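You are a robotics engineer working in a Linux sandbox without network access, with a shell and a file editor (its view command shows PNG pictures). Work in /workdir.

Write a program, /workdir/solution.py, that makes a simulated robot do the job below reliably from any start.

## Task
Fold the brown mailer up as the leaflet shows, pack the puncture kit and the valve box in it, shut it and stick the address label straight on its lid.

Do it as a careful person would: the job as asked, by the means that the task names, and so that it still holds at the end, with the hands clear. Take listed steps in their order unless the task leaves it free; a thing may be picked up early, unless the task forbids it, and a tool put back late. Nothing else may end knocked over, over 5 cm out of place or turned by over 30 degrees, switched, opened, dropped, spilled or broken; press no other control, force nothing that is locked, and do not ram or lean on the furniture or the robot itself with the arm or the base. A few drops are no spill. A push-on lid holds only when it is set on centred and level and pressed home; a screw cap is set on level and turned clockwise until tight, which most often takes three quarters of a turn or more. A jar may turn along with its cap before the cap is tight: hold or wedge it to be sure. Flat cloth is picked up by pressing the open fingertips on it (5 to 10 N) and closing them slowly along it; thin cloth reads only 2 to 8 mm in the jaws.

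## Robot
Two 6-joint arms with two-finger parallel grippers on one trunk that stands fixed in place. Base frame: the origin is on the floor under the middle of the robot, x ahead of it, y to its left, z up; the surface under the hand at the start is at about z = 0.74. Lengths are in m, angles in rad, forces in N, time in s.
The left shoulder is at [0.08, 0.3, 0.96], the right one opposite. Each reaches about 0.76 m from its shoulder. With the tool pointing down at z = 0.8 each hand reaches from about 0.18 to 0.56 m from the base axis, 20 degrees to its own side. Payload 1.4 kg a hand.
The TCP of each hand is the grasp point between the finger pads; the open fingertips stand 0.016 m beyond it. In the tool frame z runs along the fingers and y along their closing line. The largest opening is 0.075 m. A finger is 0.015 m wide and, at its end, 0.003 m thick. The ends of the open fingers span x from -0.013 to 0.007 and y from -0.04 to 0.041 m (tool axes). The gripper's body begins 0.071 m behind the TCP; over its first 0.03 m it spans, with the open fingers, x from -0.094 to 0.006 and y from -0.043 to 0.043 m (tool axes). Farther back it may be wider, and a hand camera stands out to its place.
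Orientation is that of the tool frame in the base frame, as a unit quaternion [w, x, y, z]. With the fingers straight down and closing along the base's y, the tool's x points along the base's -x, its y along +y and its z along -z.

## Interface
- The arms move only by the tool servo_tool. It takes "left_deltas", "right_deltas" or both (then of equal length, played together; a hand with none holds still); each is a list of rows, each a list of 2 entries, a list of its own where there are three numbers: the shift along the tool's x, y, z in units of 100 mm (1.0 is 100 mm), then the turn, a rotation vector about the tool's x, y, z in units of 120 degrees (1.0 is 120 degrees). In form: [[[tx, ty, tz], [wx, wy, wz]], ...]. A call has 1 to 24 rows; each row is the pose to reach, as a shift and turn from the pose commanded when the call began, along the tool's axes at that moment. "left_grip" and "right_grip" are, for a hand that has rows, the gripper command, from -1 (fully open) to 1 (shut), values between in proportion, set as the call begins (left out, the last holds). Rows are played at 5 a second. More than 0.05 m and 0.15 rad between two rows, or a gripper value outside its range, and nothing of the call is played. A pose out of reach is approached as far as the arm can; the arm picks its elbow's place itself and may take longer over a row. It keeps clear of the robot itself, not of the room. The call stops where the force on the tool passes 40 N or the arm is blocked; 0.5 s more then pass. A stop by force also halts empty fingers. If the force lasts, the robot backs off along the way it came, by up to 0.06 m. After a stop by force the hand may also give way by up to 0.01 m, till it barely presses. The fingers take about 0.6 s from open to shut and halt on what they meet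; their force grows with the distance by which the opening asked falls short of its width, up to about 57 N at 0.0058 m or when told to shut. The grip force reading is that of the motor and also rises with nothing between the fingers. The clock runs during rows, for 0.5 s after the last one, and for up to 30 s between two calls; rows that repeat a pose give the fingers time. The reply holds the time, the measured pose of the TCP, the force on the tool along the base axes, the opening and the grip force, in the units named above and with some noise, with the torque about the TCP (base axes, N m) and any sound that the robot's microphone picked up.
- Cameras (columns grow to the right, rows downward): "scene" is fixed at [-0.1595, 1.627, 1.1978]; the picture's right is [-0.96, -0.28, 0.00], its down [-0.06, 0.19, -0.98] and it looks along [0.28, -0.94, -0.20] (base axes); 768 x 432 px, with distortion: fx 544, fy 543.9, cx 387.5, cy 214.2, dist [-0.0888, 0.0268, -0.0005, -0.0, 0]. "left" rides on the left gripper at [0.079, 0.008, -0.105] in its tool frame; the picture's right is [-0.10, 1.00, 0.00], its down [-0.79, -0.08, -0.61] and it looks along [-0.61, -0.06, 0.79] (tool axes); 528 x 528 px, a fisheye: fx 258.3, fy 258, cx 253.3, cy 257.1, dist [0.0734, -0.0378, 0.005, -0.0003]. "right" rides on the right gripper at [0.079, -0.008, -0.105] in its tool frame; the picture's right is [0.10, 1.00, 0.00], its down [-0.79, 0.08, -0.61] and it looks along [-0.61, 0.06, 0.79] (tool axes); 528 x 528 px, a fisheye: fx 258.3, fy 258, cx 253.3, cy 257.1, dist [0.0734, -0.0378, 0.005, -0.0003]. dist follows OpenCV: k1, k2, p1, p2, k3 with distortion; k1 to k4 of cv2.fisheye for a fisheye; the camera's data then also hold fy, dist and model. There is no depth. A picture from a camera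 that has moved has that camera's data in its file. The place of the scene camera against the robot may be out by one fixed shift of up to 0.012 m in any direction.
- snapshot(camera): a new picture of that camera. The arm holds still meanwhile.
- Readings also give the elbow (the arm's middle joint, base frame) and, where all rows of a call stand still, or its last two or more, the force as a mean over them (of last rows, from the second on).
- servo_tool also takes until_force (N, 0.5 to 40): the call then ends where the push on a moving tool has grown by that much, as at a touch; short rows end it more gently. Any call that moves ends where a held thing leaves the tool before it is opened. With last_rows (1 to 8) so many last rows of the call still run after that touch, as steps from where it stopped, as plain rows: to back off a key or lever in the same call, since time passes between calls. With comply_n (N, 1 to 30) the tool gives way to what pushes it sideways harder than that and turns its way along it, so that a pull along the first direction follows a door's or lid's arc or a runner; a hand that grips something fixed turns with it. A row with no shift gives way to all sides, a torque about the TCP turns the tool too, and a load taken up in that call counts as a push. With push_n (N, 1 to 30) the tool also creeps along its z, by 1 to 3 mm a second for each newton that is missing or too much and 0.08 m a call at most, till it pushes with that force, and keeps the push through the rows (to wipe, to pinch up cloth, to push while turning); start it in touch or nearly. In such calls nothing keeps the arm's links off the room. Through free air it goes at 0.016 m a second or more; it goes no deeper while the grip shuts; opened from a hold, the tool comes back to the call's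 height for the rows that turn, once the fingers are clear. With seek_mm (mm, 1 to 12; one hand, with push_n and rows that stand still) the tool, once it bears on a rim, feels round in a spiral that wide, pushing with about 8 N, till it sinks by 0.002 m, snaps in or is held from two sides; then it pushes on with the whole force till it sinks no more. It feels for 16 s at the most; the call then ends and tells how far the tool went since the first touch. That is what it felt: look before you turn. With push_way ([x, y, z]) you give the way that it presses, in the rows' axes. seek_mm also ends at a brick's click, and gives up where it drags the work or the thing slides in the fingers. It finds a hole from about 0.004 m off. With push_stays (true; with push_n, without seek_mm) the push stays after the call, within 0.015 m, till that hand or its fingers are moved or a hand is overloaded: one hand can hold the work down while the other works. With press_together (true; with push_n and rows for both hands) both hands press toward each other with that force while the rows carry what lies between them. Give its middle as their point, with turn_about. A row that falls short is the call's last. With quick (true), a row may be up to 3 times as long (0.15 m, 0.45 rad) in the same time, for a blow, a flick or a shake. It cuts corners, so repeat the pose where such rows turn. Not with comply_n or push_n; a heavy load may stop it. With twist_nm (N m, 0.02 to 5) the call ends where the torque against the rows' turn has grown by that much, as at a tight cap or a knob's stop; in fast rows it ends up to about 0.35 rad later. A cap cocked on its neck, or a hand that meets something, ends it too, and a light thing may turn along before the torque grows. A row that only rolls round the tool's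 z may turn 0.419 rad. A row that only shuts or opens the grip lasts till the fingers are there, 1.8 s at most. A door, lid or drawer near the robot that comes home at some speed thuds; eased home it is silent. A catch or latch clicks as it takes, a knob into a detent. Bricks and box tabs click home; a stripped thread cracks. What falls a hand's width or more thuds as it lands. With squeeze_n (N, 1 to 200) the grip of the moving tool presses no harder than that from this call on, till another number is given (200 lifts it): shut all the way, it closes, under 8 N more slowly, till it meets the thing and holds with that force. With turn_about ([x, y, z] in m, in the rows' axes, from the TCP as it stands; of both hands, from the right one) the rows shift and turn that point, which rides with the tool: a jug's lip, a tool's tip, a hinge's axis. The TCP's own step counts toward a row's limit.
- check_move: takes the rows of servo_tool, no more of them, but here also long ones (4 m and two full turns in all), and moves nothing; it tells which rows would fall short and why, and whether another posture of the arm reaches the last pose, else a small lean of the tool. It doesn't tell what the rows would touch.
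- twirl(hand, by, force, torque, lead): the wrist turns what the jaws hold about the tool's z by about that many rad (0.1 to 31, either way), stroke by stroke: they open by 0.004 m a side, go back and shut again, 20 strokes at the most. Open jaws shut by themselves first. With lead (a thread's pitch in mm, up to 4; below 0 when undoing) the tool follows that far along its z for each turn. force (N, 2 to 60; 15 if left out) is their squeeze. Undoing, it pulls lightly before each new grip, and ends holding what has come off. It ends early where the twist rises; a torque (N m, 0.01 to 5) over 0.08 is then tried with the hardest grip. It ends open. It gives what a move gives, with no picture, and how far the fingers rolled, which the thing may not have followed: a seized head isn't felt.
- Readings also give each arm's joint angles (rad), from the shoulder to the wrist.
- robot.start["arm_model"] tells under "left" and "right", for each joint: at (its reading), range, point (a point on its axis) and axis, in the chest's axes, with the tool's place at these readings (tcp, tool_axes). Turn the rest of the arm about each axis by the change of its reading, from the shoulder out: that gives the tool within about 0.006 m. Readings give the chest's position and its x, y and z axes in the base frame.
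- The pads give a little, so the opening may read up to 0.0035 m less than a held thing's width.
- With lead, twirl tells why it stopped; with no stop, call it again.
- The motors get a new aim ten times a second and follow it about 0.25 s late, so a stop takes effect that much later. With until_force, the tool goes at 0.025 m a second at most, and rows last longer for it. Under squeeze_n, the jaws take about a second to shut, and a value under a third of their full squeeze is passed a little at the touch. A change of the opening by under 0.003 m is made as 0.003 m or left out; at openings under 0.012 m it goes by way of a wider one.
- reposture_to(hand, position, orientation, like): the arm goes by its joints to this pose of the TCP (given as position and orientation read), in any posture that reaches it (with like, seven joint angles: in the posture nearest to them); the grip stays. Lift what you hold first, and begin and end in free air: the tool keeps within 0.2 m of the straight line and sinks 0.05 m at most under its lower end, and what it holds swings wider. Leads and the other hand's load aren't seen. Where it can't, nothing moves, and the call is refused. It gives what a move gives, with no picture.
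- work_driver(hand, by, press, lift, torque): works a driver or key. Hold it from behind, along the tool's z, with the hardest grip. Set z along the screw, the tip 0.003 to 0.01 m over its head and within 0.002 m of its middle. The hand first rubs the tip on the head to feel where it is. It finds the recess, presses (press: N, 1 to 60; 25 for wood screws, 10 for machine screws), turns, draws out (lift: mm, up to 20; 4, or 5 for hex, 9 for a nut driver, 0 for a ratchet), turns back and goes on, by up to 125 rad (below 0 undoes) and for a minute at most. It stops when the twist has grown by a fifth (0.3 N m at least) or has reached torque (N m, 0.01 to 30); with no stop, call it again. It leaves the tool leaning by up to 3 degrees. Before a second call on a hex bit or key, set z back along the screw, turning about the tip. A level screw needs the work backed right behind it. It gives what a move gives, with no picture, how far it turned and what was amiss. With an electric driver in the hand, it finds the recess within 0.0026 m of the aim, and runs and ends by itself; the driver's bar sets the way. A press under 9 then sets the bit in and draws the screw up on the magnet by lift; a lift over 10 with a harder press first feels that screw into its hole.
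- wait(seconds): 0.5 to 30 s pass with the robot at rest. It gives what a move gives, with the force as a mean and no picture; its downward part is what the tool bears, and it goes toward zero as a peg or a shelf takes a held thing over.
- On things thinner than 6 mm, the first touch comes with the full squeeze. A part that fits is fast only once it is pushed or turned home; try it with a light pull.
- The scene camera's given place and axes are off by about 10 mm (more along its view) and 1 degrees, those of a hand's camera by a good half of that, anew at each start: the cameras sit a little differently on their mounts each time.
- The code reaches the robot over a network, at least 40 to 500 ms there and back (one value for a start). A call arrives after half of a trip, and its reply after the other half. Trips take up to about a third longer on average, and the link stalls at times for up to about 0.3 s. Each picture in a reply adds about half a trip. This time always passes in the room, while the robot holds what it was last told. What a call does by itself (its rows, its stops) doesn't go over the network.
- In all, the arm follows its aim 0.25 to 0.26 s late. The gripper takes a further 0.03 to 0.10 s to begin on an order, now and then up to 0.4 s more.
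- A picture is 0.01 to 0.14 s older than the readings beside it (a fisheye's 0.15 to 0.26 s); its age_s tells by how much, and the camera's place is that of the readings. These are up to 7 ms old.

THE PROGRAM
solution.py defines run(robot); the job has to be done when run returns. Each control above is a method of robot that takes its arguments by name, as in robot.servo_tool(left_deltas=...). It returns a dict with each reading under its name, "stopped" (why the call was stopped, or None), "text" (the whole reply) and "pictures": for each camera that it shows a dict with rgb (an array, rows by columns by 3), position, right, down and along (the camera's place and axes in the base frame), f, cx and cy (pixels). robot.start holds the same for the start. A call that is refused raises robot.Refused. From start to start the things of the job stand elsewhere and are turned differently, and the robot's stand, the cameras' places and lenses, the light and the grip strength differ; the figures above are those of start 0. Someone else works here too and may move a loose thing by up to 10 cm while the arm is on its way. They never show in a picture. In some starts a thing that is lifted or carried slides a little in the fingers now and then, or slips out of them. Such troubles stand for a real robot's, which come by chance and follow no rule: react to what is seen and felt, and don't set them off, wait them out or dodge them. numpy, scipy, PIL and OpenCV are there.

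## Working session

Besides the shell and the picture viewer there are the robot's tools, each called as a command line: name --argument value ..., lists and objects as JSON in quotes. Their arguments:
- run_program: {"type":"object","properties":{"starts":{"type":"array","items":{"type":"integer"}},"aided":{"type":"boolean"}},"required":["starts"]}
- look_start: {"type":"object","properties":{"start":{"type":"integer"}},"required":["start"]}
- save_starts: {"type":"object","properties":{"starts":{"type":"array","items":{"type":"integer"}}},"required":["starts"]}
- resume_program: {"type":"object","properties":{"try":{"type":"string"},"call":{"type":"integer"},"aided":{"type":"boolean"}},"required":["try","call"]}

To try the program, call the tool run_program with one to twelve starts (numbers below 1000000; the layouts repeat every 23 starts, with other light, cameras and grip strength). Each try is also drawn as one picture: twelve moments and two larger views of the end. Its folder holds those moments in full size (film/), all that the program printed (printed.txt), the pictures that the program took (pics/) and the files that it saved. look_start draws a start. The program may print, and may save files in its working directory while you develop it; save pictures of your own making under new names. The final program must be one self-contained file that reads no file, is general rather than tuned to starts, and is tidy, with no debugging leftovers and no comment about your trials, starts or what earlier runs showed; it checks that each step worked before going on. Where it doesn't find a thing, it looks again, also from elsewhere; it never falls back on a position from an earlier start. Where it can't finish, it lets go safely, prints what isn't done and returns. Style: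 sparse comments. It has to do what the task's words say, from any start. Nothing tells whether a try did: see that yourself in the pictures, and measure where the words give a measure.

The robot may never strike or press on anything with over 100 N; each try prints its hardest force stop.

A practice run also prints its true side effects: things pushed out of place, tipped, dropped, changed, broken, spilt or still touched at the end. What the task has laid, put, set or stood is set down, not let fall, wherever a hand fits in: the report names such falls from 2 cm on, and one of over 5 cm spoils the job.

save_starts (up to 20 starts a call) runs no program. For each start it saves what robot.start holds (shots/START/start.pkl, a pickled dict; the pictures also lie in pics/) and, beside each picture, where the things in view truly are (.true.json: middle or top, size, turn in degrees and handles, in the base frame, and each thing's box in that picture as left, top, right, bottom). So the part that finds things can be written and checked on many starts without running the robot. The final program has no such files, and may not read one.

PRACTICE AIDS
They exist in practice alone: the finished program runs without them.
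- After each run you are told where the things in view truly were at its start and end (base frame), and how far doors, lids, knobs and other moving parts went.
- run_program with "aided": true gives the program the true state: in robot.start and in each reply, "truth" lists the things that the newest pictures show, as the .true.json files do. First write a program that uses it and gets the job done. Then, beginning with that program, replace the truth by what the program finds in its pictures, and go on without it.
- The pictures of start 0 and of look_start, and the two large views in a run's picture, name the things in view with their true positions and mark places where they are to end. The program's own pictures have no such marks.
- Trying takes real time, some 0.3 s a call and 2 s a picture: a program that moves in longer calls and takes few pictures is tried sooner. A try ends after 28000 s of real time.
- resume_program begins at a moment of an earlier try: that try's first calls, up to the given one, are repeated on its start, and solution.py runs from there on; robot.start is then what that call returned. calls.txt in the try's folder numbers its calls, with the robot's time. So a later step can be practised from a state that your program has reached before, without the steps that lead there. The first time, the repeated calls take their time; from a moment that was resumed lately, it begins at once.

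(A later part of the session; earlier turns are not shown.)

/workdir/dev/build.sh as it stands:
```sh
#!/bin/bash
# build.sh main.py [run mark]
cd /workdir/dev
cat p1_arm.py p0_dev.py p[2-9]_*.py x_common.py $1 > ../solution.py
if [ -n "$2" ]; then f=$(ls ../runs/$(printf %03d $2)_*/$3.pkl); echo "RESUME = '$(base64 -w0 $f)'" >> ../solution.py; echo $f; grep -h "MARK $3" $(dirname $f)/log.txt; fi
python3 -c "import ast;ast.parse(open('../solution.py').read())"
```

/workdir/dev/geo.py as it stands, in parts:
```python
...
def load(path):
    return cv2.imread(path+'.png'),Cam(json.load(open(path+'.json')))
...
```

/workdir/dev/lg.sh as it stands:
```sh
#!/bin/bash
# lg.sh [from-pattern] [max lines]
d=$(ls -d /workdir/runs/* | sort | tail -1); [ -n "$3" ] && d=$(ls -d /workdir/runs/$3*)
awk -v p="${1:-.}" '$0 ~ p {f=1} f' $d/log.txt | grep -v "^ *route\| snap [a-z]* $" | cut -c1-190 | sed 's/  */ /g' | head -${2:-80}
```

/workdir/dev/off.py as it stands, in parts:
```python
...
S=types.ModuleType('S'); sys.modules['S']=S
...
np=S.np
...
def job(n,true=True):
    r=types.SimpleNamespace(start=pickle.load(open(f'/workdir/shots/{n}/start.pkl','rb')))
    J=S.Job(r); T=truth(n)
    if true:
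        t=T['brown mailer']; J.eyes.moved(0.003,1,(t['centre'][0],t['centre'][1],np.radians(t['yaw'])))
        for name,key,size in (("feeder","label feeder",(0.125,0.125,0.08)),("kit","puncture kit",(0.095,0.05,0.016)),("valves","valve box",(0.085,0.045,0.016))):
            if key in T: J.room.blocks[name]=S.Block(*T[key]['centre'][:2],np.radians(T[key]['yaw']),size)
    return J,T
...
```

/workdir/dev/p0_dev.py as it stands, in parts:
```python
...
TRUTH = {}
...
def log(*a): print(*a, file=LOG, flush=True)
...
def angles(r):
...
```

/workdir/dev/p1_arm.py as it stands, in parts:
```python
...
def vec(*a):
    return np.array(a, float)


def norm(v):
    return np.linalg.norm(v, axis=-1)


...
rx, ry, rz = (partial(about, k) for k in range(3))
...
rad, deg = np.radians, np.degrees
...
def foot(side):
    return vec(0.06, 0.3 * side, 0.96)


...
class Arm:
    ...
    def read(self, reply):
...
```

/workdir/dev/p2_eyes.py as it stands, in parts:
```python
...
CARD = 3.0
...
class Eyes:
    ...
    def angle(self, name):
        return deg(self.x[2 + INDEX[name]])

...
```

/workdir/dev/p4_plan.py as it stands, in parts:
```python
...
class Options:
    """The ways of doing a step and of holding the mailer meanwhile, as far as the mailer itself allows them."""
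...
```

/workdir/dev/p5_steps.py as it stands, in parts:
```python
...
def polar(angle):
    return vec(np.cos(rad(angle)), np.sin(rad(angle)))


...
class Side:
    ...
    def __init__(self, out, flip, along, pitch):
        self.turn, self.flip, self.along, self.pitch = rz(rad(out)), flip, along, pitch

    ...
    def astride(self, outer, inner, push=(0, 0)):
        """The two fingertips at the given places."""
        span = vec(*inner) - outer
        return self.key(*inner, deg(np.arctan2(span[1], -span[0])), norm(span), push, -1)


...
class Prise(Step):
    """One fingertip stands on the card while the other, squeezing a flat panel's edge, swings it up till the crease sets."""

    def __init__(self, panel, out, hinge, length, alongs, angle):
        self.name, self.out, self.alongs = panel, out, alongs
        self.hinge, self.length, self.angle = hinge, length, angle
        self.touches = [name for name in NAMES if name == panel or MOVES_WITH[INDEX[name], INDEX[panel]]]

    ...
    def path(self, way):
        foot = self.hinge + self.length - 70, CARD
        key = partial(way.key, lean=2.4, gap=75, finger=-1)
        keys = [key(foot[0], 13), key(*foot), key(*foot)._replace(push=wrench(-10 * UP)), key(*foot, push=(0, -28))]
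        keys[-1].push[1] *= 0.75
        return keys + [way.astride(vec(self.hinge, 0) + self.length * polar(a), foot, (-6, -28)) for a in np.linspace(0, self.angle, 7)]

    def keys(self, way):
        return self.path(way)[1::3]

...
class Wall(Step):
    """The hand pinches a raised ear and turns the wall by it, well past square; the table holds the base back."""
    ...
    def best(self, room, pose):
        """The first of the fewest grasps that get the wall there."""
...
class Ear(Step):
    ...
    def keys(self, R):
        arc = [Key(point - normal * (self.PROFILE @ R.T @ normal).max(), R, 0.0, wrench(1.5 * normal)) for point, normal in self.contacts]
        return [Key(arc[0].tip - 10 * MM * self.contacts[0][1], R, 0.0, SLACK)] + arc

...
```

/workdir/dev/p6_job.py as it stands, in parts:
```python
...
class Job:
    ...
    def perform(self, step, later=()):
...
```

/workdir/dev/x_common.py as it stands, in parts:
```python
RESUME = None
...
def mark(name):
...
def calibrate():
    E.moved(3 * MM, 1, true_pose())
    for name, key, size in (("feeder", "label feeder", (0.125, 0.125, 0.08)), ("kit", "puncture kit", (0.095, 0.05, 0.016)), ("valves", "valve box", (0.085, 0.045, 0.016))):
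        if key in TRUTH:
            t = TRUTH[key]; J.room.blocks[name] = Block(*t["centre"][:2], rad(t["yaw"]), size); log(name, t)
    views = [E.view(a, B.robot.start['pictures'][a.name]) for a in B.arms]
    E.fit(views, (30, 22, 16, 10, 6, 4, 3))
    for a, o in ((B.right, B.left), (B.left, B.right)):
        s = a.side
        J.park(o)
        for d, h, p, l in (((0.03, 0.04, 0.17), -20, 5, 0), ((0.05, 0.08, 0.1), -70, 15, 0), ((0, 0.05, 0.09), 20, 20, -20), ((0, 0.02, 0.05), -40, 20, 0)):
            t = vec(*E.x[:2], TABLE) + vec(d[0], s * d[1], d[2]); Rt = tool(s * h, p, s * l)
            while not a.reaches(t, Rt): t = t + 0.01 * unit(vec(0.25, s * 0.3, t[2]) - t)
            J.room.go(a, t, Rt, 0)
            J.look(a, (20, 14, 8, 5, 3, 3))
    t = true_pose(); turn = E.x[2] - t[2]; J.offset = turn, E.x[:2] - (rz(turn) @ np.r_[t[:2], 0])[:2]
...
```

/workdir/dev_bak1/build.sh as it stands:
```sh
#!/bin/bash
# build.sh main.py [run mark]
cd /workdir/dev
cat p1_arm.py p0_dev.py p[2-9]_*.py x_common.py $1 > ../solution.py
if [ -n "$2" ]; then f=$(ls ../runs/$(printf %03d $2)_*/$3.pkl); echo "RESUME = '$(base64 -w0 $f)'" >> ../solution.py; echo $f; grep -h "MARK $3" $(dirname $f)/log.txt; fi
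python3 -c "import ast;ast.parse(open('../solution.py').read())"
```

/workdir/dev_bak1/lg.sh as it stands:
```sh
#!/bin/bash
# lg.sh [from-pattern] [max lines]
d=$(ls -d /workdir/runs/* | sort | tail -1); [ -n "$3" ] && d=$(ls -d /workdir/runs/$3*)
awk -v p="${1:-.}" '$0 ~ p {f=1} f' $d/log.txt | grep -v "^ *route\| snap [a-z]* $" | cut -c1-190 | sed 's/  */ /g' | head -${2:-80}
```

```bash
cd /workdir/dev; cat > /tmp/t.py <<'E'
exec(open('/workdir/dev/off.py').read())
J,T=job(0); st=J.state
ears=[a+b for a in ("front","back") for b in ("_ear_l","_ear_r")]
W={e:S.Wall(e,st) for e in ears}
P={e:S.Options(S.Prise(e,0 if e[-1]=='r' else 180,80,56.7,(82*(1 if e[0]=='b' else -1)*(1 if e[-1]=='r' else -1),),52),st) for e in ears}
for n in range(20):
    J,T=job(n); st=J.state; out=[]
    for e in ears:
        p=W[e].best(J.room,st); out.append('%3d|%4d %s%3d'%(P[e].best(J.room,st).score*1e3,max(p.score*1e3,-99),p.arm.name[0],W[e].angles[p.way[1][-1][0]]))
    print(n,'%.2f %.2f %4d'%(st[0],st[1],np.degrees(st[2])),'   '.join(out))
E
python3 /tmp/t.py
```

```text
0 0.35 0.09 -104  13|   9 l 48   -14| -18 r 38    23|   5 l 58    22|   8 r146
1 0.33 -0.01  -65 -29| -27 l 48     7| -13 r 77    21|  -4 l146    22|  -7 r 58
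2 0.44 0.11  -68  22|  13 l 48    19| -14 r 38    13|   7 l 48     0|  -6 r 58
3 0.56 -0.01   70   0|   0 r 58     0|  -7 l 58    17|   7 r146    21| -19 l 48
4 0.34 0.02  -61 -22| -23 l 48    22|  11 r136    14|  -8 l146    21|  -3 r 58
5 0.30 0.09 -167   7| -13 l136   -29| -27 l 87    23| -30 r 77     4| -18 r 68
6 0.34 0.12 -109  10|   3 l 48   -26| -27 r 87    24|   6 l 58    23|   8 r146
7 0.56 0.01   84   0|  -4 r 68     0|  -5 l 58     4|  -2 l 38    17|  -5 l 68
8 0.36 0.07 -108  24|   6 l 68     1| -20 r 38    22|   3 l 58    22| -15 r 77
9 0.56 0.15  114   0|  -5 r 58     0|  -1 l 48     0|  -8 r 38    17|   1 l 68
10 0.29 -0.01  -76 -29| -27 l 97   -35|  -9 r 48    21|   0 l 87    22|  12 r 48
11 0.42 0.07  -54  23|  -1 l 38    23| -17 r 38     0|   6 l 38     0|  -9 r 58
12 0.48 -0.09  126   0| -24 r 58    12|  17 l 58    24| -34 r 48    24|   6 l 48
13 0.39 -0.02  -42  22| -29 l 87    25| -26 r126    21|  -2 l146    19| -24 r 58
14 0.36 0.11 -132  24|  -1 l146   -10| -24 r 77    23| -23 l 48    23|  -5 r 97
15 0.44 0.05 -153  23| -21 l 38    24|  -9 r 38     0| -31 l 48     6|   0 r 48
16 0.46 -0.03 -147  22| -26 l 97    23|   9 r 38     0| -28 l 48     0|   8 r146
17 0.37 0.13  158  24| -24 r 58    21| -11 l 87    22| -31 r 97    14| -15 l 38
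18 0.37 0.10  163  24| -27 r 48    22| -17 l 87    22| -31 r 97    20| -30 l 68
19 0.46 0.02  153   0| -29 r 48     0|  17 l 58    22| -32 r116    22|   0 l 38
```

```bash
cd /workdir/dev; cat > e15.py <<'E'
def main():
    if not RESUME: calibrate(); mark("cal")
    todo = [("eared", lambda: Prise("back_ear_r", 0, 80, 56.7, (82,), 52)), ("back", lambda: Wall("back_ear_r", J.state)), ("back2", lambda: Wall("back_ear_r", J.state))]
    J.n = getattr(J, "n", 0)
    for name, make in todo[J.n:UPTO]:
        J.perform(make()); J.n += 1; mark(name)
UPTO = 2
E
./build.sh e15.py
```

```text
(no output)
```

run_program --starts '[6]' --aided true

```text
start 6: the program crashed; ended at 82 s after 40 calls; force stops 0; side effects: none; picture: runs/033_start6/film.png
truly, at the start (base frame, m): brown mailer middle [0.34, 0.121, 0.741], turned -109.0 degrees; puncture kit middle [0.359, 0.399, 0.748], turned -168.0 degrees; brown mailer inside top [0.344, 0.12, 0.743], turned -109.0 degrees; valve box middle [0.493, 0.376, 0.748], turned 126.0 degrees; address label middle [0.512, -0.208, 0.815], turned -69.0 degrees; brown mailer right outer wall middle [0.304, 0.016, 0.741], turned to 0.0 degrees (shut 90.0, open 0.0); brown mailer right wall top middle [0.294, -0.013, 0.741], turned to 0.0 degrees (shut 90.0, open 0.0); brown mailer right front ear middle [0.223, 0.048, 0.741], turned to -0.0 degrees (shut 90.0, open 0.0); brown mailer right inner wall middle [0.285, -0.042, 0.741], turned to 0.0 degrees (shut 90.0, open 0.0); brown mailer left front ear middle [0.292, 0.251, 0.741], turned to -0.0 degrees (shut 90.0, open 0.0); brown mailer right back ear middle [0.389, -0.009, 0.741], turned to 0.0 degrees (shut 90.0, open 0.0); brown mailer front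 wall middle [0.256, 0.15, 0.741], turned to 0.0 degrees (shut 90.0, open 0.0); brown mailer left wall top middle [0.386, 0.255, 0.741], turned to 0.0 degrees (shut 90.0, open 0.0); brown mailer left outer wall middle [0.376, 0.226, 0.741], turned to 0.0 degrees (shut 90.0, open 0.0); brown mailer left inner wall middle [0.396, 0.284, 0.741], turned to 0.0 degrees (shut 90.0, open 0.0); brown mailer back wall middle [0.425, 0.092, 0.741], turned to -0.0 degrees (shut 90.0, open 0.0)
truly, at the end (base frame, m): brown mailer middle [0.341, 0.126, 0.742], turned -109.0 degrees; puncture kit middle [0.359, 0.399, 0.748], turned -168.0 degrees; brown mailer inside top [0.345, 0.125, 0.743], turned -109.0 degrees; valve box middle [0.493, 0.376, 0.748], turned 126.0 degrees; address label middle [0.511, -0.207, 0.815], turned -70.0 degrees; brown mailer right back ear middle [0.39, -0.002, 0.751], turned to 21.3 degrees (shut 90.0, open 0.0); brown mailer right outer wall middle [0.305, 0.021, 0.742], turned to 0.2 degrees (shut 90.0, open 0.0); brown mailer right wall top middle [0.295, -0.008, 0.742], turned to -0.0 degrees (shut 90.0, open 0.0); brown mailer right inner wall middle [0.285, -0.037, 0.742], turned to -0.0 degrees (shut 90.0, open 0.0); brown mailer right lid wing middle [0.48, -0.019, 0.742], turned to 0.1 degrees (shut 90.0, open 0.0); brown mailer back wall middle [0.426, 0.097, 0.742], turned to -0.0 degrees (shut 90.0, open 0.0); brown mailer lid middle [0.508, 0.069, 0.742], turned to 0.0 degrees (shut 90.0, open 0.0); brown mailer right front ear middle [0.224, 0.053, 0.742], turned to 0.0 degrees (shut 90.0, open 0.0); brown mailer front wall middle [0.257, 0.155, 0.742], turned to -0.0 degrees (shut 90.0, open 0.0); brown mailer tuck flap middle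 [0.587, 0.042, 0.742], turned to -0.0 degrees (shut 90.0, open 0.0); brown mailer left back ear middle [0.459, 0.199, 0.742], turned to 0.0 degrees (shut 90.0, open 0.0)
truly, parts that move: brown mailer right outer wall turns from 90 (shut) to 0 (open) degrees: 0 at the start, 0 to 0.2 on the way, 0.2 at the end; brown mailer right wall top turns from 90 (shut) to 0 (open) degrees: 0 at the start, 0 to 0 on the way, -0 at the end; brown mailer right front ear turns from 90 (shut) to 0 (open) degrees: -0 at the start, -0 to -0 on the way, 0 at the end; brown mailer right inner wall turns from 90 (shut) to 0 (open) degrees: 0 at the start, 0 to 0 on the way, -0 at the end; brown mailer left front ear turns from 90 (shut) to 0 (open) degrees: -0 at the start, -0 to -0 on the way, 0 at the end; brown mailer right back ear turns from 90 (shut) to 0 (open) degrees: 0 at the start, 0 to 49.3 on the way, 21.3 at the end; brown mailer front wall turns from 90 (shut) to 0 (open) degrees: 0 at the start, 0 to 0 on the way, -0 at the end; brown mailer left wall top turns from 90 (shut) to 0 (open) degrees: 0 at the start, 0 to 0 on the way, -0 at the end
mark cal 19
mark eared 31
Traceback (most recent call last):
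  File "solution.py", line 1559, in run
    try: main()
         ~~~~^^
  File "solution.py", line 1578, in main
    J.perform(make()); J.n += 1; mark(name)
    ~~~~~~~~~^^^^^^^^
  File "solution.py", line 1484, in perform
    step.do(self, plan.arm, plan.way)
    ~~~~~~~^^^^^^^^^^^^^^^^^^^^^^^^^^
  File "solution.py", line 1268, in do
    job.follow(arm, [inside], 0.02)
    ~~~~~~~~~~^^^^^^^^^^^^^^^^^^^^^
  File "solution.py", line 1393, in follow
    return self.body.play({arm: path}, speed, {arm: 1 - 2 * keys[0].gap / WIDE if grip is None else grip}, **options)
           ~~~~~~~~~~~~~~^^^^^^^^^^^^^^^^^^^^^^^^^^^^^^^^^^^^^^^^^^^^^^^^^^^^^^^^^^^^^^^^^^^^^^^^^^^^^^^^^^^^^^^^^^^^
  File "solution.py", line 291, in play
    return self.send(commands, **options)
           ~~~~~~~~~^^^^^^^^^^^^^^^^^^^^^
  File "solution.py", line 306, in send
    raise Snag(self.reply["stopped"] or "out of reach")
<run_path>.Snag: stopped in row 10 (right hand): the arm was blocked; the commanded pose is now the measured one
```

```bash
cd /workdir/dev; ./lg.sh "MARK cal" 90
```

```text
MARK cal 19
PLAN back_ear_r 23.9 left {'flip': 1, 'along': 82, 'pitch': 0}
20 l [104.5 82.1 11.2] e [ 0.3 0.1 -0.2] F [-2. -3. 0.] g 74.9/0 
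 fit 106 off [-1.5 7. ] 2.0 {}
22 l [104.4 82.3 11.3] e [ 0.2 0.3 -0.2] F [-0. 1. -0.] g 74.9/0 
23 l [104.4 79.5 3.9] e [ 0.3 -2.5 2.5] F [-0. 1. 29.] g 74.6/0 mailer=(340, 121, 742, -109, 0)
24 l [104.2 80. 3.8] e [-0. -2. 2.3] F [ 2. 2. 30.] g 69.8/11 mailer=(339, 119, 742, -109, 0)
25 l [107.8 80.8 20.5] e [ 8.9 -1.2 6.5] F [ 6. 2. 26.] g 65.6/10 w[-0.8 -4.6 0. ] mailer=(340, 119, 742, -109, 0) back_ear_r=29
26 l [103.9 79.6 32.4] e [13.1 -2.4 8.6] F [ 5. 2. 25.] g 52.8/15 w[-0.7 -8.2 -0.3] mailer=(341, 124, 742, -109, 0) back_ear_r=49
29 l [102.2 81.2 33.2] e [11.4 -0.8 9.3] F [2. 2. 9.] g 74.2/0 w[-0.5 -7.3 -0.4] back_ear_r=21
30 l [89. 82.4 44.1] e [-1.8 0.4 0.2] F [ 0. -0. -2.] g 74.9/0 mailer=(341, 126, 742, -109, 0)
 SYNC {'back_ear_r': 21}
MARK eared 31
PLAN back 8.1 right (np.int64(34), np.int64(-1), [(0, 50), (0, 50), (1, 50), (2, 50), (3, 50), (4, 50), (5, 50), (6, 40), (7, 30), (8, 20), (9, 0), (10, -20), (11, -20), (12, -20), (13, -20)
32 l [-178.9 -127.3 230.2] e [-0.4 0.2 0.2] F [-1. 2. 1.] g 74.9/0 
33 r [156.4 131.5 84.9] e [20.3 24.3 51.1] F [16. -3. 20.] g 25.9/0 w[ 1. -4. -4.1] 
34 r [155.8 131.3 85.1] e [19.7 24.1 51.3] F [14. 1. 24.] g 25.9/0 w[ 1.2 -3.8 -4. ] 
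35 r [155.8 131.2 85.1] e [19.7 24.1 51.3] F [15. 4. 25.] g 25.9/0 w[ 1.2 -3.7 -4. ] 
 fit 215 off [-4.3 8.4] 2.5 {'back_ear_r': (18, 21)}
37 r [158.5 136.2 84.5] e [22.4 29. 50.7] F [16. 2. 23.] g 25.9/0 w[ 1.2 -3.4 -4.6] 
38 r [158.4 136.2 84.4] e [22.3 29. 50.6] F [18. -0. 25.] g 25.9/0 w[ 1.2 -3.3 -4.7] 
39 r [158.4 136.2 84.4] e [22.3 29. 50.6] F [17. -0. 24.] g 25.9/0 w[ 1.2 -3.3 -4.7] 
40 r [113.7 80.1 37.4] e [ -6.4 -10.3 22.6] F [ 0. -1. -2.] g 25.9/0 w[-1.8 -0.1 0.7] label=(511, -207, 815, -70, 0)
 !! stopped in row 10 (right hand): the arm was blocked; the commanded pose is now the measured one ['the right forearm leant on something, up to 17 N', 'stopped in row 10 (right hand): th
```

```bash
cd /workdir/dev; ./lg.sh . 5 | cut -c1-150; python3 - <<'E'
import json,glob
for n in range(20):
    T={}
    for f in glob.glob(f'/workdir/shots/{n}/**/*.true.json',recursive=True):
        d=json.load(open(f))
        for t in (d if isinstance(d,list) else d['things']): T[t['name']]=t
    print(n,[(k[:7],[round(v,2) for v in T[k]['centre'][:2]],round(T[k]['yaw'])) if k in T else None for k in ('brown mailer','label feeder','address label','puncture kit','valve box')])
E
```

```text
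kit {'name': 'puncture kit', 'centre': [0.359, 0.399, 0.748], 'size': [0.095, 0.05, 0.016], 'yaw': -168.0, 'tilt': 0, 'foot_top_z': [0.74, 0.756]}
valves {'name': 'valve box', 'centre': [0.493, 0.376, 0.748], 'size': [0.085, 0.045, 0.016], 'yaw': 126.0, 'tilt': 0, 'foot_top_z': [0.74, 0.756]}
1 l [-187.4 -133.8 229.5] e [-0.8 0.6 -0.5] F [ 2. -1. -1.] g 74.9/0 mailer=(340, 121, 741, -109, 0) kit=(359, 399, 748, -168, 0) box=(493, 376, 748, 
2 r [ 70. 39.8 169.1] e [ 1. -0.9 -0.9] F [ 5. -1. -2.] g 0.0/45 
 fit 223 off [1.6 0.6] 1.3 {}
0 [('brown m', [0.35, 0.09], -104), None, ('address', [0.43, -0.12], -107), ('punctur', [0.23, 0.36], 91), ('valve b', [0.43, 0.35], -11)]
1 [('brown m', [0.33, -0.01], -65), ('label f', [0.38, -0.28], -78), ('address', [0.36, -0.28], -78), ('punctur', [0.22, 0.39], 50), ('valve b', [0.38, 0.34], 1)]
2 [('brown m', [0.44, 0.11], -68), ('label f', [0.35, -0.14], -68), ('address', [0.33, -0.15], -68), ('punctur', [0.39, 0.4], -130), ('valve b', [0.53, 0.4], -53)]
3 [('brown m', [0.56, -0.01], 70), ('label f', [0.27, -0.42], -81), ('address', [0.25, -0.42], -81), ('punctur', [0.24, 0.24], 178), ('valve b', [0.47, 0.22], -49)]
4 [('brown m', [0.34, 0.02], -61), None, ('address', [0.46, -0.26], -76), ('punctur', [0.25, 0.32], 49), ('valve b', [0.4, 0.27], -140)]
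5 [('brown m', [0.3, 0.09], -167), None, ('address', [0.41, -0.29], -63), ('punctur', [0.27, 0.28], 99), ('valve b', [0.47, 0.36], 43)]
6 [('brown m', [0.34, 0.12], -109), None, ('address', [0.51, -0.21], -69), ('punctur', [0.36, 0.4], -168), ('valve b', [0.49, 0.38], 126)]
7 [('brown m', [0.56, 0.01], 84), ('label f', [0.32, -0.21], -65), ('address', [0.3, -0.22], -65), ('punctur', [0.36, 0.24], 126), ('valve b', [0.37, 0.36], 16)]
8 [('brown m', [0.36, 0.07], -108), ('label f', [0.34, -0.25], -127), ('address', [0.33, -0.23], -127), ('punctur', [0.31, 0.43], -42), ('valve b', [0.32, 0.33], -172)]
9 [('brown m', [0.56, 0.15], 114), None, ('address', [0.53, -0.19], -80), ('punctur', [0.4, 0.39], -67), ('valve b', [0.61, 0.39], 19)]
10 [('brown m', [0.29, -0.01], -76), None, ('address', [0.36, -0.33], -101), ('punctur', [0.27, 0.33], -108), ('valve b', [0.44, 0.35], 3)]
11 [('brown m', [0.42, 0.07], -54), ('label f', [0.36, -0.28], -100), ('address', [0.34, -0.28], -100), ('punctur', [0.52, 0.36], -148), ('valve b', [0.39, 0.42], -23)]
12 [('brown m', [0.48, -0.09], 126), None, ('address', [0.37, -0.43], -92), ('punctur', [0.38, 0.34], -10), ('valve b', [0.42, 0.18], 121)]
13 [('brown m', [0.39, -0.02], -42), ('label f', [0.34, -0.34], -114), ('address', [0.32, -0.33], -114), ('punctur', [0.25, 0.29], 168), ('valve b', [0.4, 0.38], 95)]
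14 [('brown m', [0.36, 0.11], -132), None, ('address', [0.37, -0.27], -68), ('punctur', [0.26, 0.46], -169), ('valve b', [0.32, 0.34], 156)]
15 [('brown m', [0.44, 0.05], -153), ('label f', [0.35, -0.21], -91), ('address', [0.33, -0.21], -91), ('punctur', [0.39, 0.25], -8), ('valve b', [0.51, 0.3], 96)]
16 [('brown m', [0.46, -0.03], -147), None, ('address', [0.51, -0.4], -62), ('punctur', [0.29, 0.21], -99), ('valve b', [0.39, 0.23], 23)]
17 [('brown m', [0.37, 0.13], 158), None, ('address', [0.27, -0.23], -117), ('punctur', [0.24, 0.41], -143), ('valve b', [0.38, 0.35], 74)]
18 [('brown m', [0.37, 0.1], 163), None, ('address', [0.43, -0.25], -115), ('punctur', [0.33, 0.41], 132), ('valve b', [0.48, 0.4], -118)]
19 [('brown m', [0.46, 0.02], 153), None, ('address', [0.32, -0.37], -106), ('punctur', [0.22, 0.22], 170), ('valve b', [0.26, 0.34], -77)]
```

```bash
cd /workdir/dev; python3 - <<'E'
s=open('p5_steps.py').read()
s=s.replace("""    def __init__(self, panel, out, hinge, length, alongs, angle):
        self.name, self.out, self.alongs = panel, out, alongs
""","""    def __init__(self, panel, out, hinge, length, alongs, angle, rest=0):
        self.name, self.out, self.alongs, self.rest = panel, out, alongs, rest
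""")
s=s.replace("foot = self.hinge + self.length - 70, CARD","foot = vec(self.hinge + self.length * np.cos(rad(self.rest)) - 70, CARD)")
s=s.replace("keys = [key(foot[0], 13), key(*foot)","drop = self.length * np.sin(rad(self.rest))\n        keys = [key(foot[0], 13 + drop), key(*foot)")
s=s.replace("""        return keys + [way.astride(vec(self.hinge, 0) + self.length * polar(a), foot, (-6, -28)) for a in np.linspace(0, self.angle, 7)]
""","""        for angle in np.linspace(self.rest, self.angle, 7):
            span = vec(self.hinge, 0) + self.length * polar(angle) - foot
            lean = np.arcsin(drop / norm(span)) - np.arctan2(span[1], span[0])
            keys.append(way.key(*foot, deg(lean), np.sqrt(span @ span - drop ** 2), (-6, -28), -1))
        return keys
""")
open('p5_steps.py','w').write(s)
s=open('x_common.py').read()
s=s.replace("""    for name, key, size in (("feeder\"""","""    t = TRUTH["address label"]; TRUTH["label feeder"] = dict(centre=vec(*t["centre"]) + rz(rad(t["yaw"])) @ vec(0, 0.026, 0), yaw=t["yaw"])
    for name, key, size in (("feeder\"""").replace("; log(name, t)","")
open('x_common.py','w').write(s)
s=open('off.py').read()
s=s.replace("    if true:\n","    if true:\n        t=T['address label']; T['label feeder']=dict(centre=np.array(t['centre'])+S.rz(np.radians(t['yaw']))@[0,0.026,0],yaw=t['yaw'])\n")
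open('off.py','w').write(s)
E
cat > e15.py <<'E'
def main():
    if not RESUME: calibrate(); mark("cal")
    todo = [0, 0, ("notch", lambda: Prise("back", 90, 61.5, 53.5, (-86, 86), 32)), ("notch2", lambda: Prise("back", 90, 61.5, 53.5, (-86, 86), 66, E.angle("back")))]
    J.n = getattr(J, "n", 0)
    for name, make in todo[J.n:UPTO]:
        J.perform(make()); J.n += 1; mark(name)
UPTO = 4
E
./build.sh e15.py 31 front
```

```text
../runs/031_start13/front.pkl
MARK front 57
```

resume_program --try "runs/031_start13" --call 57 --aided true

```text
start 13: the program ran to its end; ended at 186 s after 29 calls; force stops 0; side effects: none; picture: runs/034_start13/film.png
truly, at the start (base frame, m): brown mailer middle [0.39, -0.017, 0.741], turned -42.0 degrees; puncture kit middle [0.247, 0.293, 0.748], turned 168.0 degrees; brown mailer inside top [0.393, -0.014, 0.743], turned -42.0 degrees; valve box middle [0.396, 0.38, 0.748], turned 95.0 degrees; address label middle [0.316, -0.325, 0.815], turned -114.0 degrees; brown mailer front wall middle [0.331, -0.083, 0.741], turned to 0.0 degrees (shut 90.0, open 0.0); brown mailer right front ear middle [0.412, -0.154, 0.741], turned to -0.0 degrees (shut 90.0, open 0.0); brown mailer left front ear middle [0.252, -0.012, 0.741], turned to -0.0 degrees (shut 90.0, open 0.0); brown mailer left back ear middle [0.368, 0.12, 0.741], turned to 0.0 degrees (shut 90.0, open 0.0); brown mailer left lid wing middle [0.44, 0.177, 0.741], turned to 0.0 degrees (shut 90.0, open 0.0); brown mailer left inner wall middle [0.261, 0.097, 0.741], turned to 0.0 degrees (shut 90.0, open 0.0); brown mailer right outer wall middle [0.473, -0.091, 0.741], turned to 0.0 degrees (shut 90.0, open 0.0); brown mailer left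 wall top middle [0.284, 0.077, 0.741], turned to 0.0 degrees (shut 90.0, open 0.0); brown mailer left outer wall middle [0.307, 0.057, 0.741], turned to 0.0 degrees (shut 90.0, open 0.0); brown mailer right wall top middle [0.496, -0.111, 0.741], turned to 0.0 degrees (shut 90.0, open 0.0); label feeder middle [0.34, -0.335, 0.777], turned -114.0 degrees
truly, at the end (base frame, m): brown mailer middle [0.392, -0.02, 0.742], turned -38.0 degrees; puncture kit middle [0.247, 0.293, 0.748], turned 168.0 degrees; brown mailer inside top [0.394, -0.017, 0.743], turned -38.0 degrees; valve box middle [0.396, 0.38, 0.748], turned 95.0 degrees; address label middle [0.316, -0.325, 0.815], turned -114.0 degrees; brown mailer left back ear middle [0.361, 0.115, 0.746], turned to 1.2 degrees (shut 90.0, open 0.0); brown mailer left outer wall middle [0.304, 0.049, 0.742], turned to 0.0 degrees (shut 90.0, open 0.0); brown mailer left wall top middle [0.28, 0.067, 0.742], turned to 0.1 degrees (shut 90.0, open 0.0); brown mailer back wall middle [0.446, 0.051, 0.745], turned to 7.5 degrees (shut 90.0, open 0.0); brown mailer left inner wall middle [0.256, 0.086, 0.742], turned to 0.0 degrees (shut 90.0, open 0.0); brown mailer left front ear middle [0.267, -0.005, 0.768], turned to -0.7 degrees (shut 90.0, open 0.0); brown mailer left lid wing middle [0.428, 0.177, 0.755], turned to -0.0 degrees (shut 90.0, open 0.0); brown mailer front wall middle [0.352, -0.071, 0.768], turned to 83.1 degrees (shut 90.0, open 0.0); brown mailer lid middle [0.5, 0.119, 0.755], turned to -1.5 degrees (shut 90.0, open 0.0); brown mailer right back ear middle [0.53, -0.016, 0.745], turned to 0.0 degrees (shut 90.0, open 0.0); brown mailer right outer wall middle [0.479, -0.088, 0.742], turned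 to 0.0 degrees (shut 90.0, open 0.0)
truly, parts that move: brown mailer front wall turns from 90 (shut) to 0 (open) degrees: 0 at the start, 0 to 83.4 on the way, 83.1 at the end; brown mailer right front ear turns from 90 (shut) to 0 (open) degrees: -0 at the start, -0 to -0 on the way, -0 at the end; brown mailer left front ear turns from 90 (shut) to 0 (open) degrees: -0 at the start, -0.7 to -0 on the way, -0.7 at the end; brown mailer left back ear turns from 90 (shut) to 0 (open) degrees: 0 at the start, 0 to 1.2 on the way, 1.2 at the end; brown mailer left lid wing turns from 90 (shut) to 0 (open) degrees: 0 at the start, 0 to 0 on the way, -0 at the end; brown mailer left inner wall turns from 90 (shut) to 0 (open) degrees: 0 at the start, 0 to 0 on the way, 0 at the end; brown mailer right outer wall turns from 90 (shut) to 0 (open) degrees: 0 at the start, 0 to 0 on the way, 0 at the end; brown mailer left wall top turns from 90 (shut) to 0 (open) degrees: 0 at the start, 0 to 0.1 on the way, 0.1 at the end
mark notch 71
mark notch2 86
```

```bash
cd /workdir/dev; ./lg.sh . 90
```

```text
PLAN back 25.3 left {'flip': -1, 'along': 86, 'pitch': 0}
58 l [-89.5 81.7 9.8] e [-3.5 -0.8 -1.6] F [ 0. -0. 1.] g 75.1/0 mailer=(393, -17, 742, -38, 0)
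59 l [-90.9 80.1 8.3] e [-4.9 -2.3 -3.1] F [-2. -0. 0.] g 75.1/0 
60 l [-87.3 82.7 10.6] e [-1.3 0.2 -0.8] F [ 0. -0. -2.] g 75.1/0 
 fit 140 off [-7.5 2.5] 0.8 {}
62 l [-86.2 83.1 10.6] e [-0.2 0.7 -0.8] F [ 2. 0. -1.] g 75.1/0 
63 l [-85.2 82.2 1.3] e [ 0.8 -0.3 -0.1] F [ 1. -3. 28.] g 74.7/0 
64 l [-84.9 80.1 1.3] e [ 1.1 -2.4 -0.1] F [ 2. 1. 29.] g 66.2/12 
65 l [-81.6 72.5 9.2] e [ 4.4 -6.4 0.3] F [-0. 3. 25.] g 45.9/0 
66 l [-82.9 61.2 10.1] e [ 3.1 -14.7 -5.6] F [ 2. -1. 25.] g 12.9/0 mailer=(393, -16, 742, -39, 0)
68 snap left mailer=(394, -16, 742, -39, 0)
69 l [-84.4 81.8 20.4] e [1.6 5.8 4.7] F [ 1. 1. 11.] g 74.4/0 w[ 4.4 0.3 -0.5] 
70 l [-80.5 74.9 35.1] e [ 5.5 -1. -0.6] F [-1. -0. -1.] g 75.1/0 w[ 1.3 -0.7 -0.5] mailer=(394, -16, 742, -38, 0)
 SYNC {'front': 83}
MARK notch 71
PLAN back 24.6 left {'flip': -1, 'along': 86, 'pitch': 0}
72 l [-84.7 82.7 8.9] e [ 1.3 0.3 -2.5] F [-0. -1. -0.] g 75.1/0 
73 l [-88.3 82.4 9. ] e [-2.3 -0. -2.4] F [ 3. -0. -1.] g 75.1/0 
74 l [-86.4 81.7 10.2] e [-0.4 -0.8 -1.2] F [ 1. 0. -2.] g 75.1/0 
 fit 148 off [-7.5 1.6] 0.5 {}
76 l [-83.7 81.7 12.2] e [ 2.3 -0.7 0.7] F [-3. -0. 1.] g 75.1/0 
77 l [-86.2 82.5 11.8] e [-0.2 -0. 0.4] F [ 1. 0. -1.] g 75.1/0 
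78 l [-86.9 81.5 3.3] e [-0.9 -0.9 1.8] F [ 1. -3. 29.] g 74.7/0 
79 l [-87.2 77.8 2. ] e [-1.2 -4.7 0.6] F [ 3. -1. 27.] g 67.3/13 
80 l [-85. 74.5 17.7] e [ 1. -1.2 1.6] F [ 2. 2. 24.] g 47.4/0 w[ 2.8 -0.1 -0.1] mailer=(392, -19, 742, -38, 0) back_ear_l=1 back=7 lid=-2
81 l [-85.2 56.4 14.2] e [ 0.8 -7.7 -11.8] F [-1. 2. 19.] g 0.0/45 w[ 1.5 -1.6 -1.1] mailer=(392, -18, 742, -39, 0)
84 l [-85.4 69.4 37. ] e [ 0.6 5.3 11.1] F [-1. 0. 9.] g 74.4/0 w[ 6.2 0.6 -2.8] 
85 l [-81.3 61.5 48.9] e [ 4.7 -2.6 2.9] F [ 1. -0. -2.] g 75.1/0 w[ 1.1 -1.1 -0.7] mailer=(392, -20, 742, -38, 0) back=8
 SYNC {'front': 83, 'back': 7}
MARK notch2 86
```

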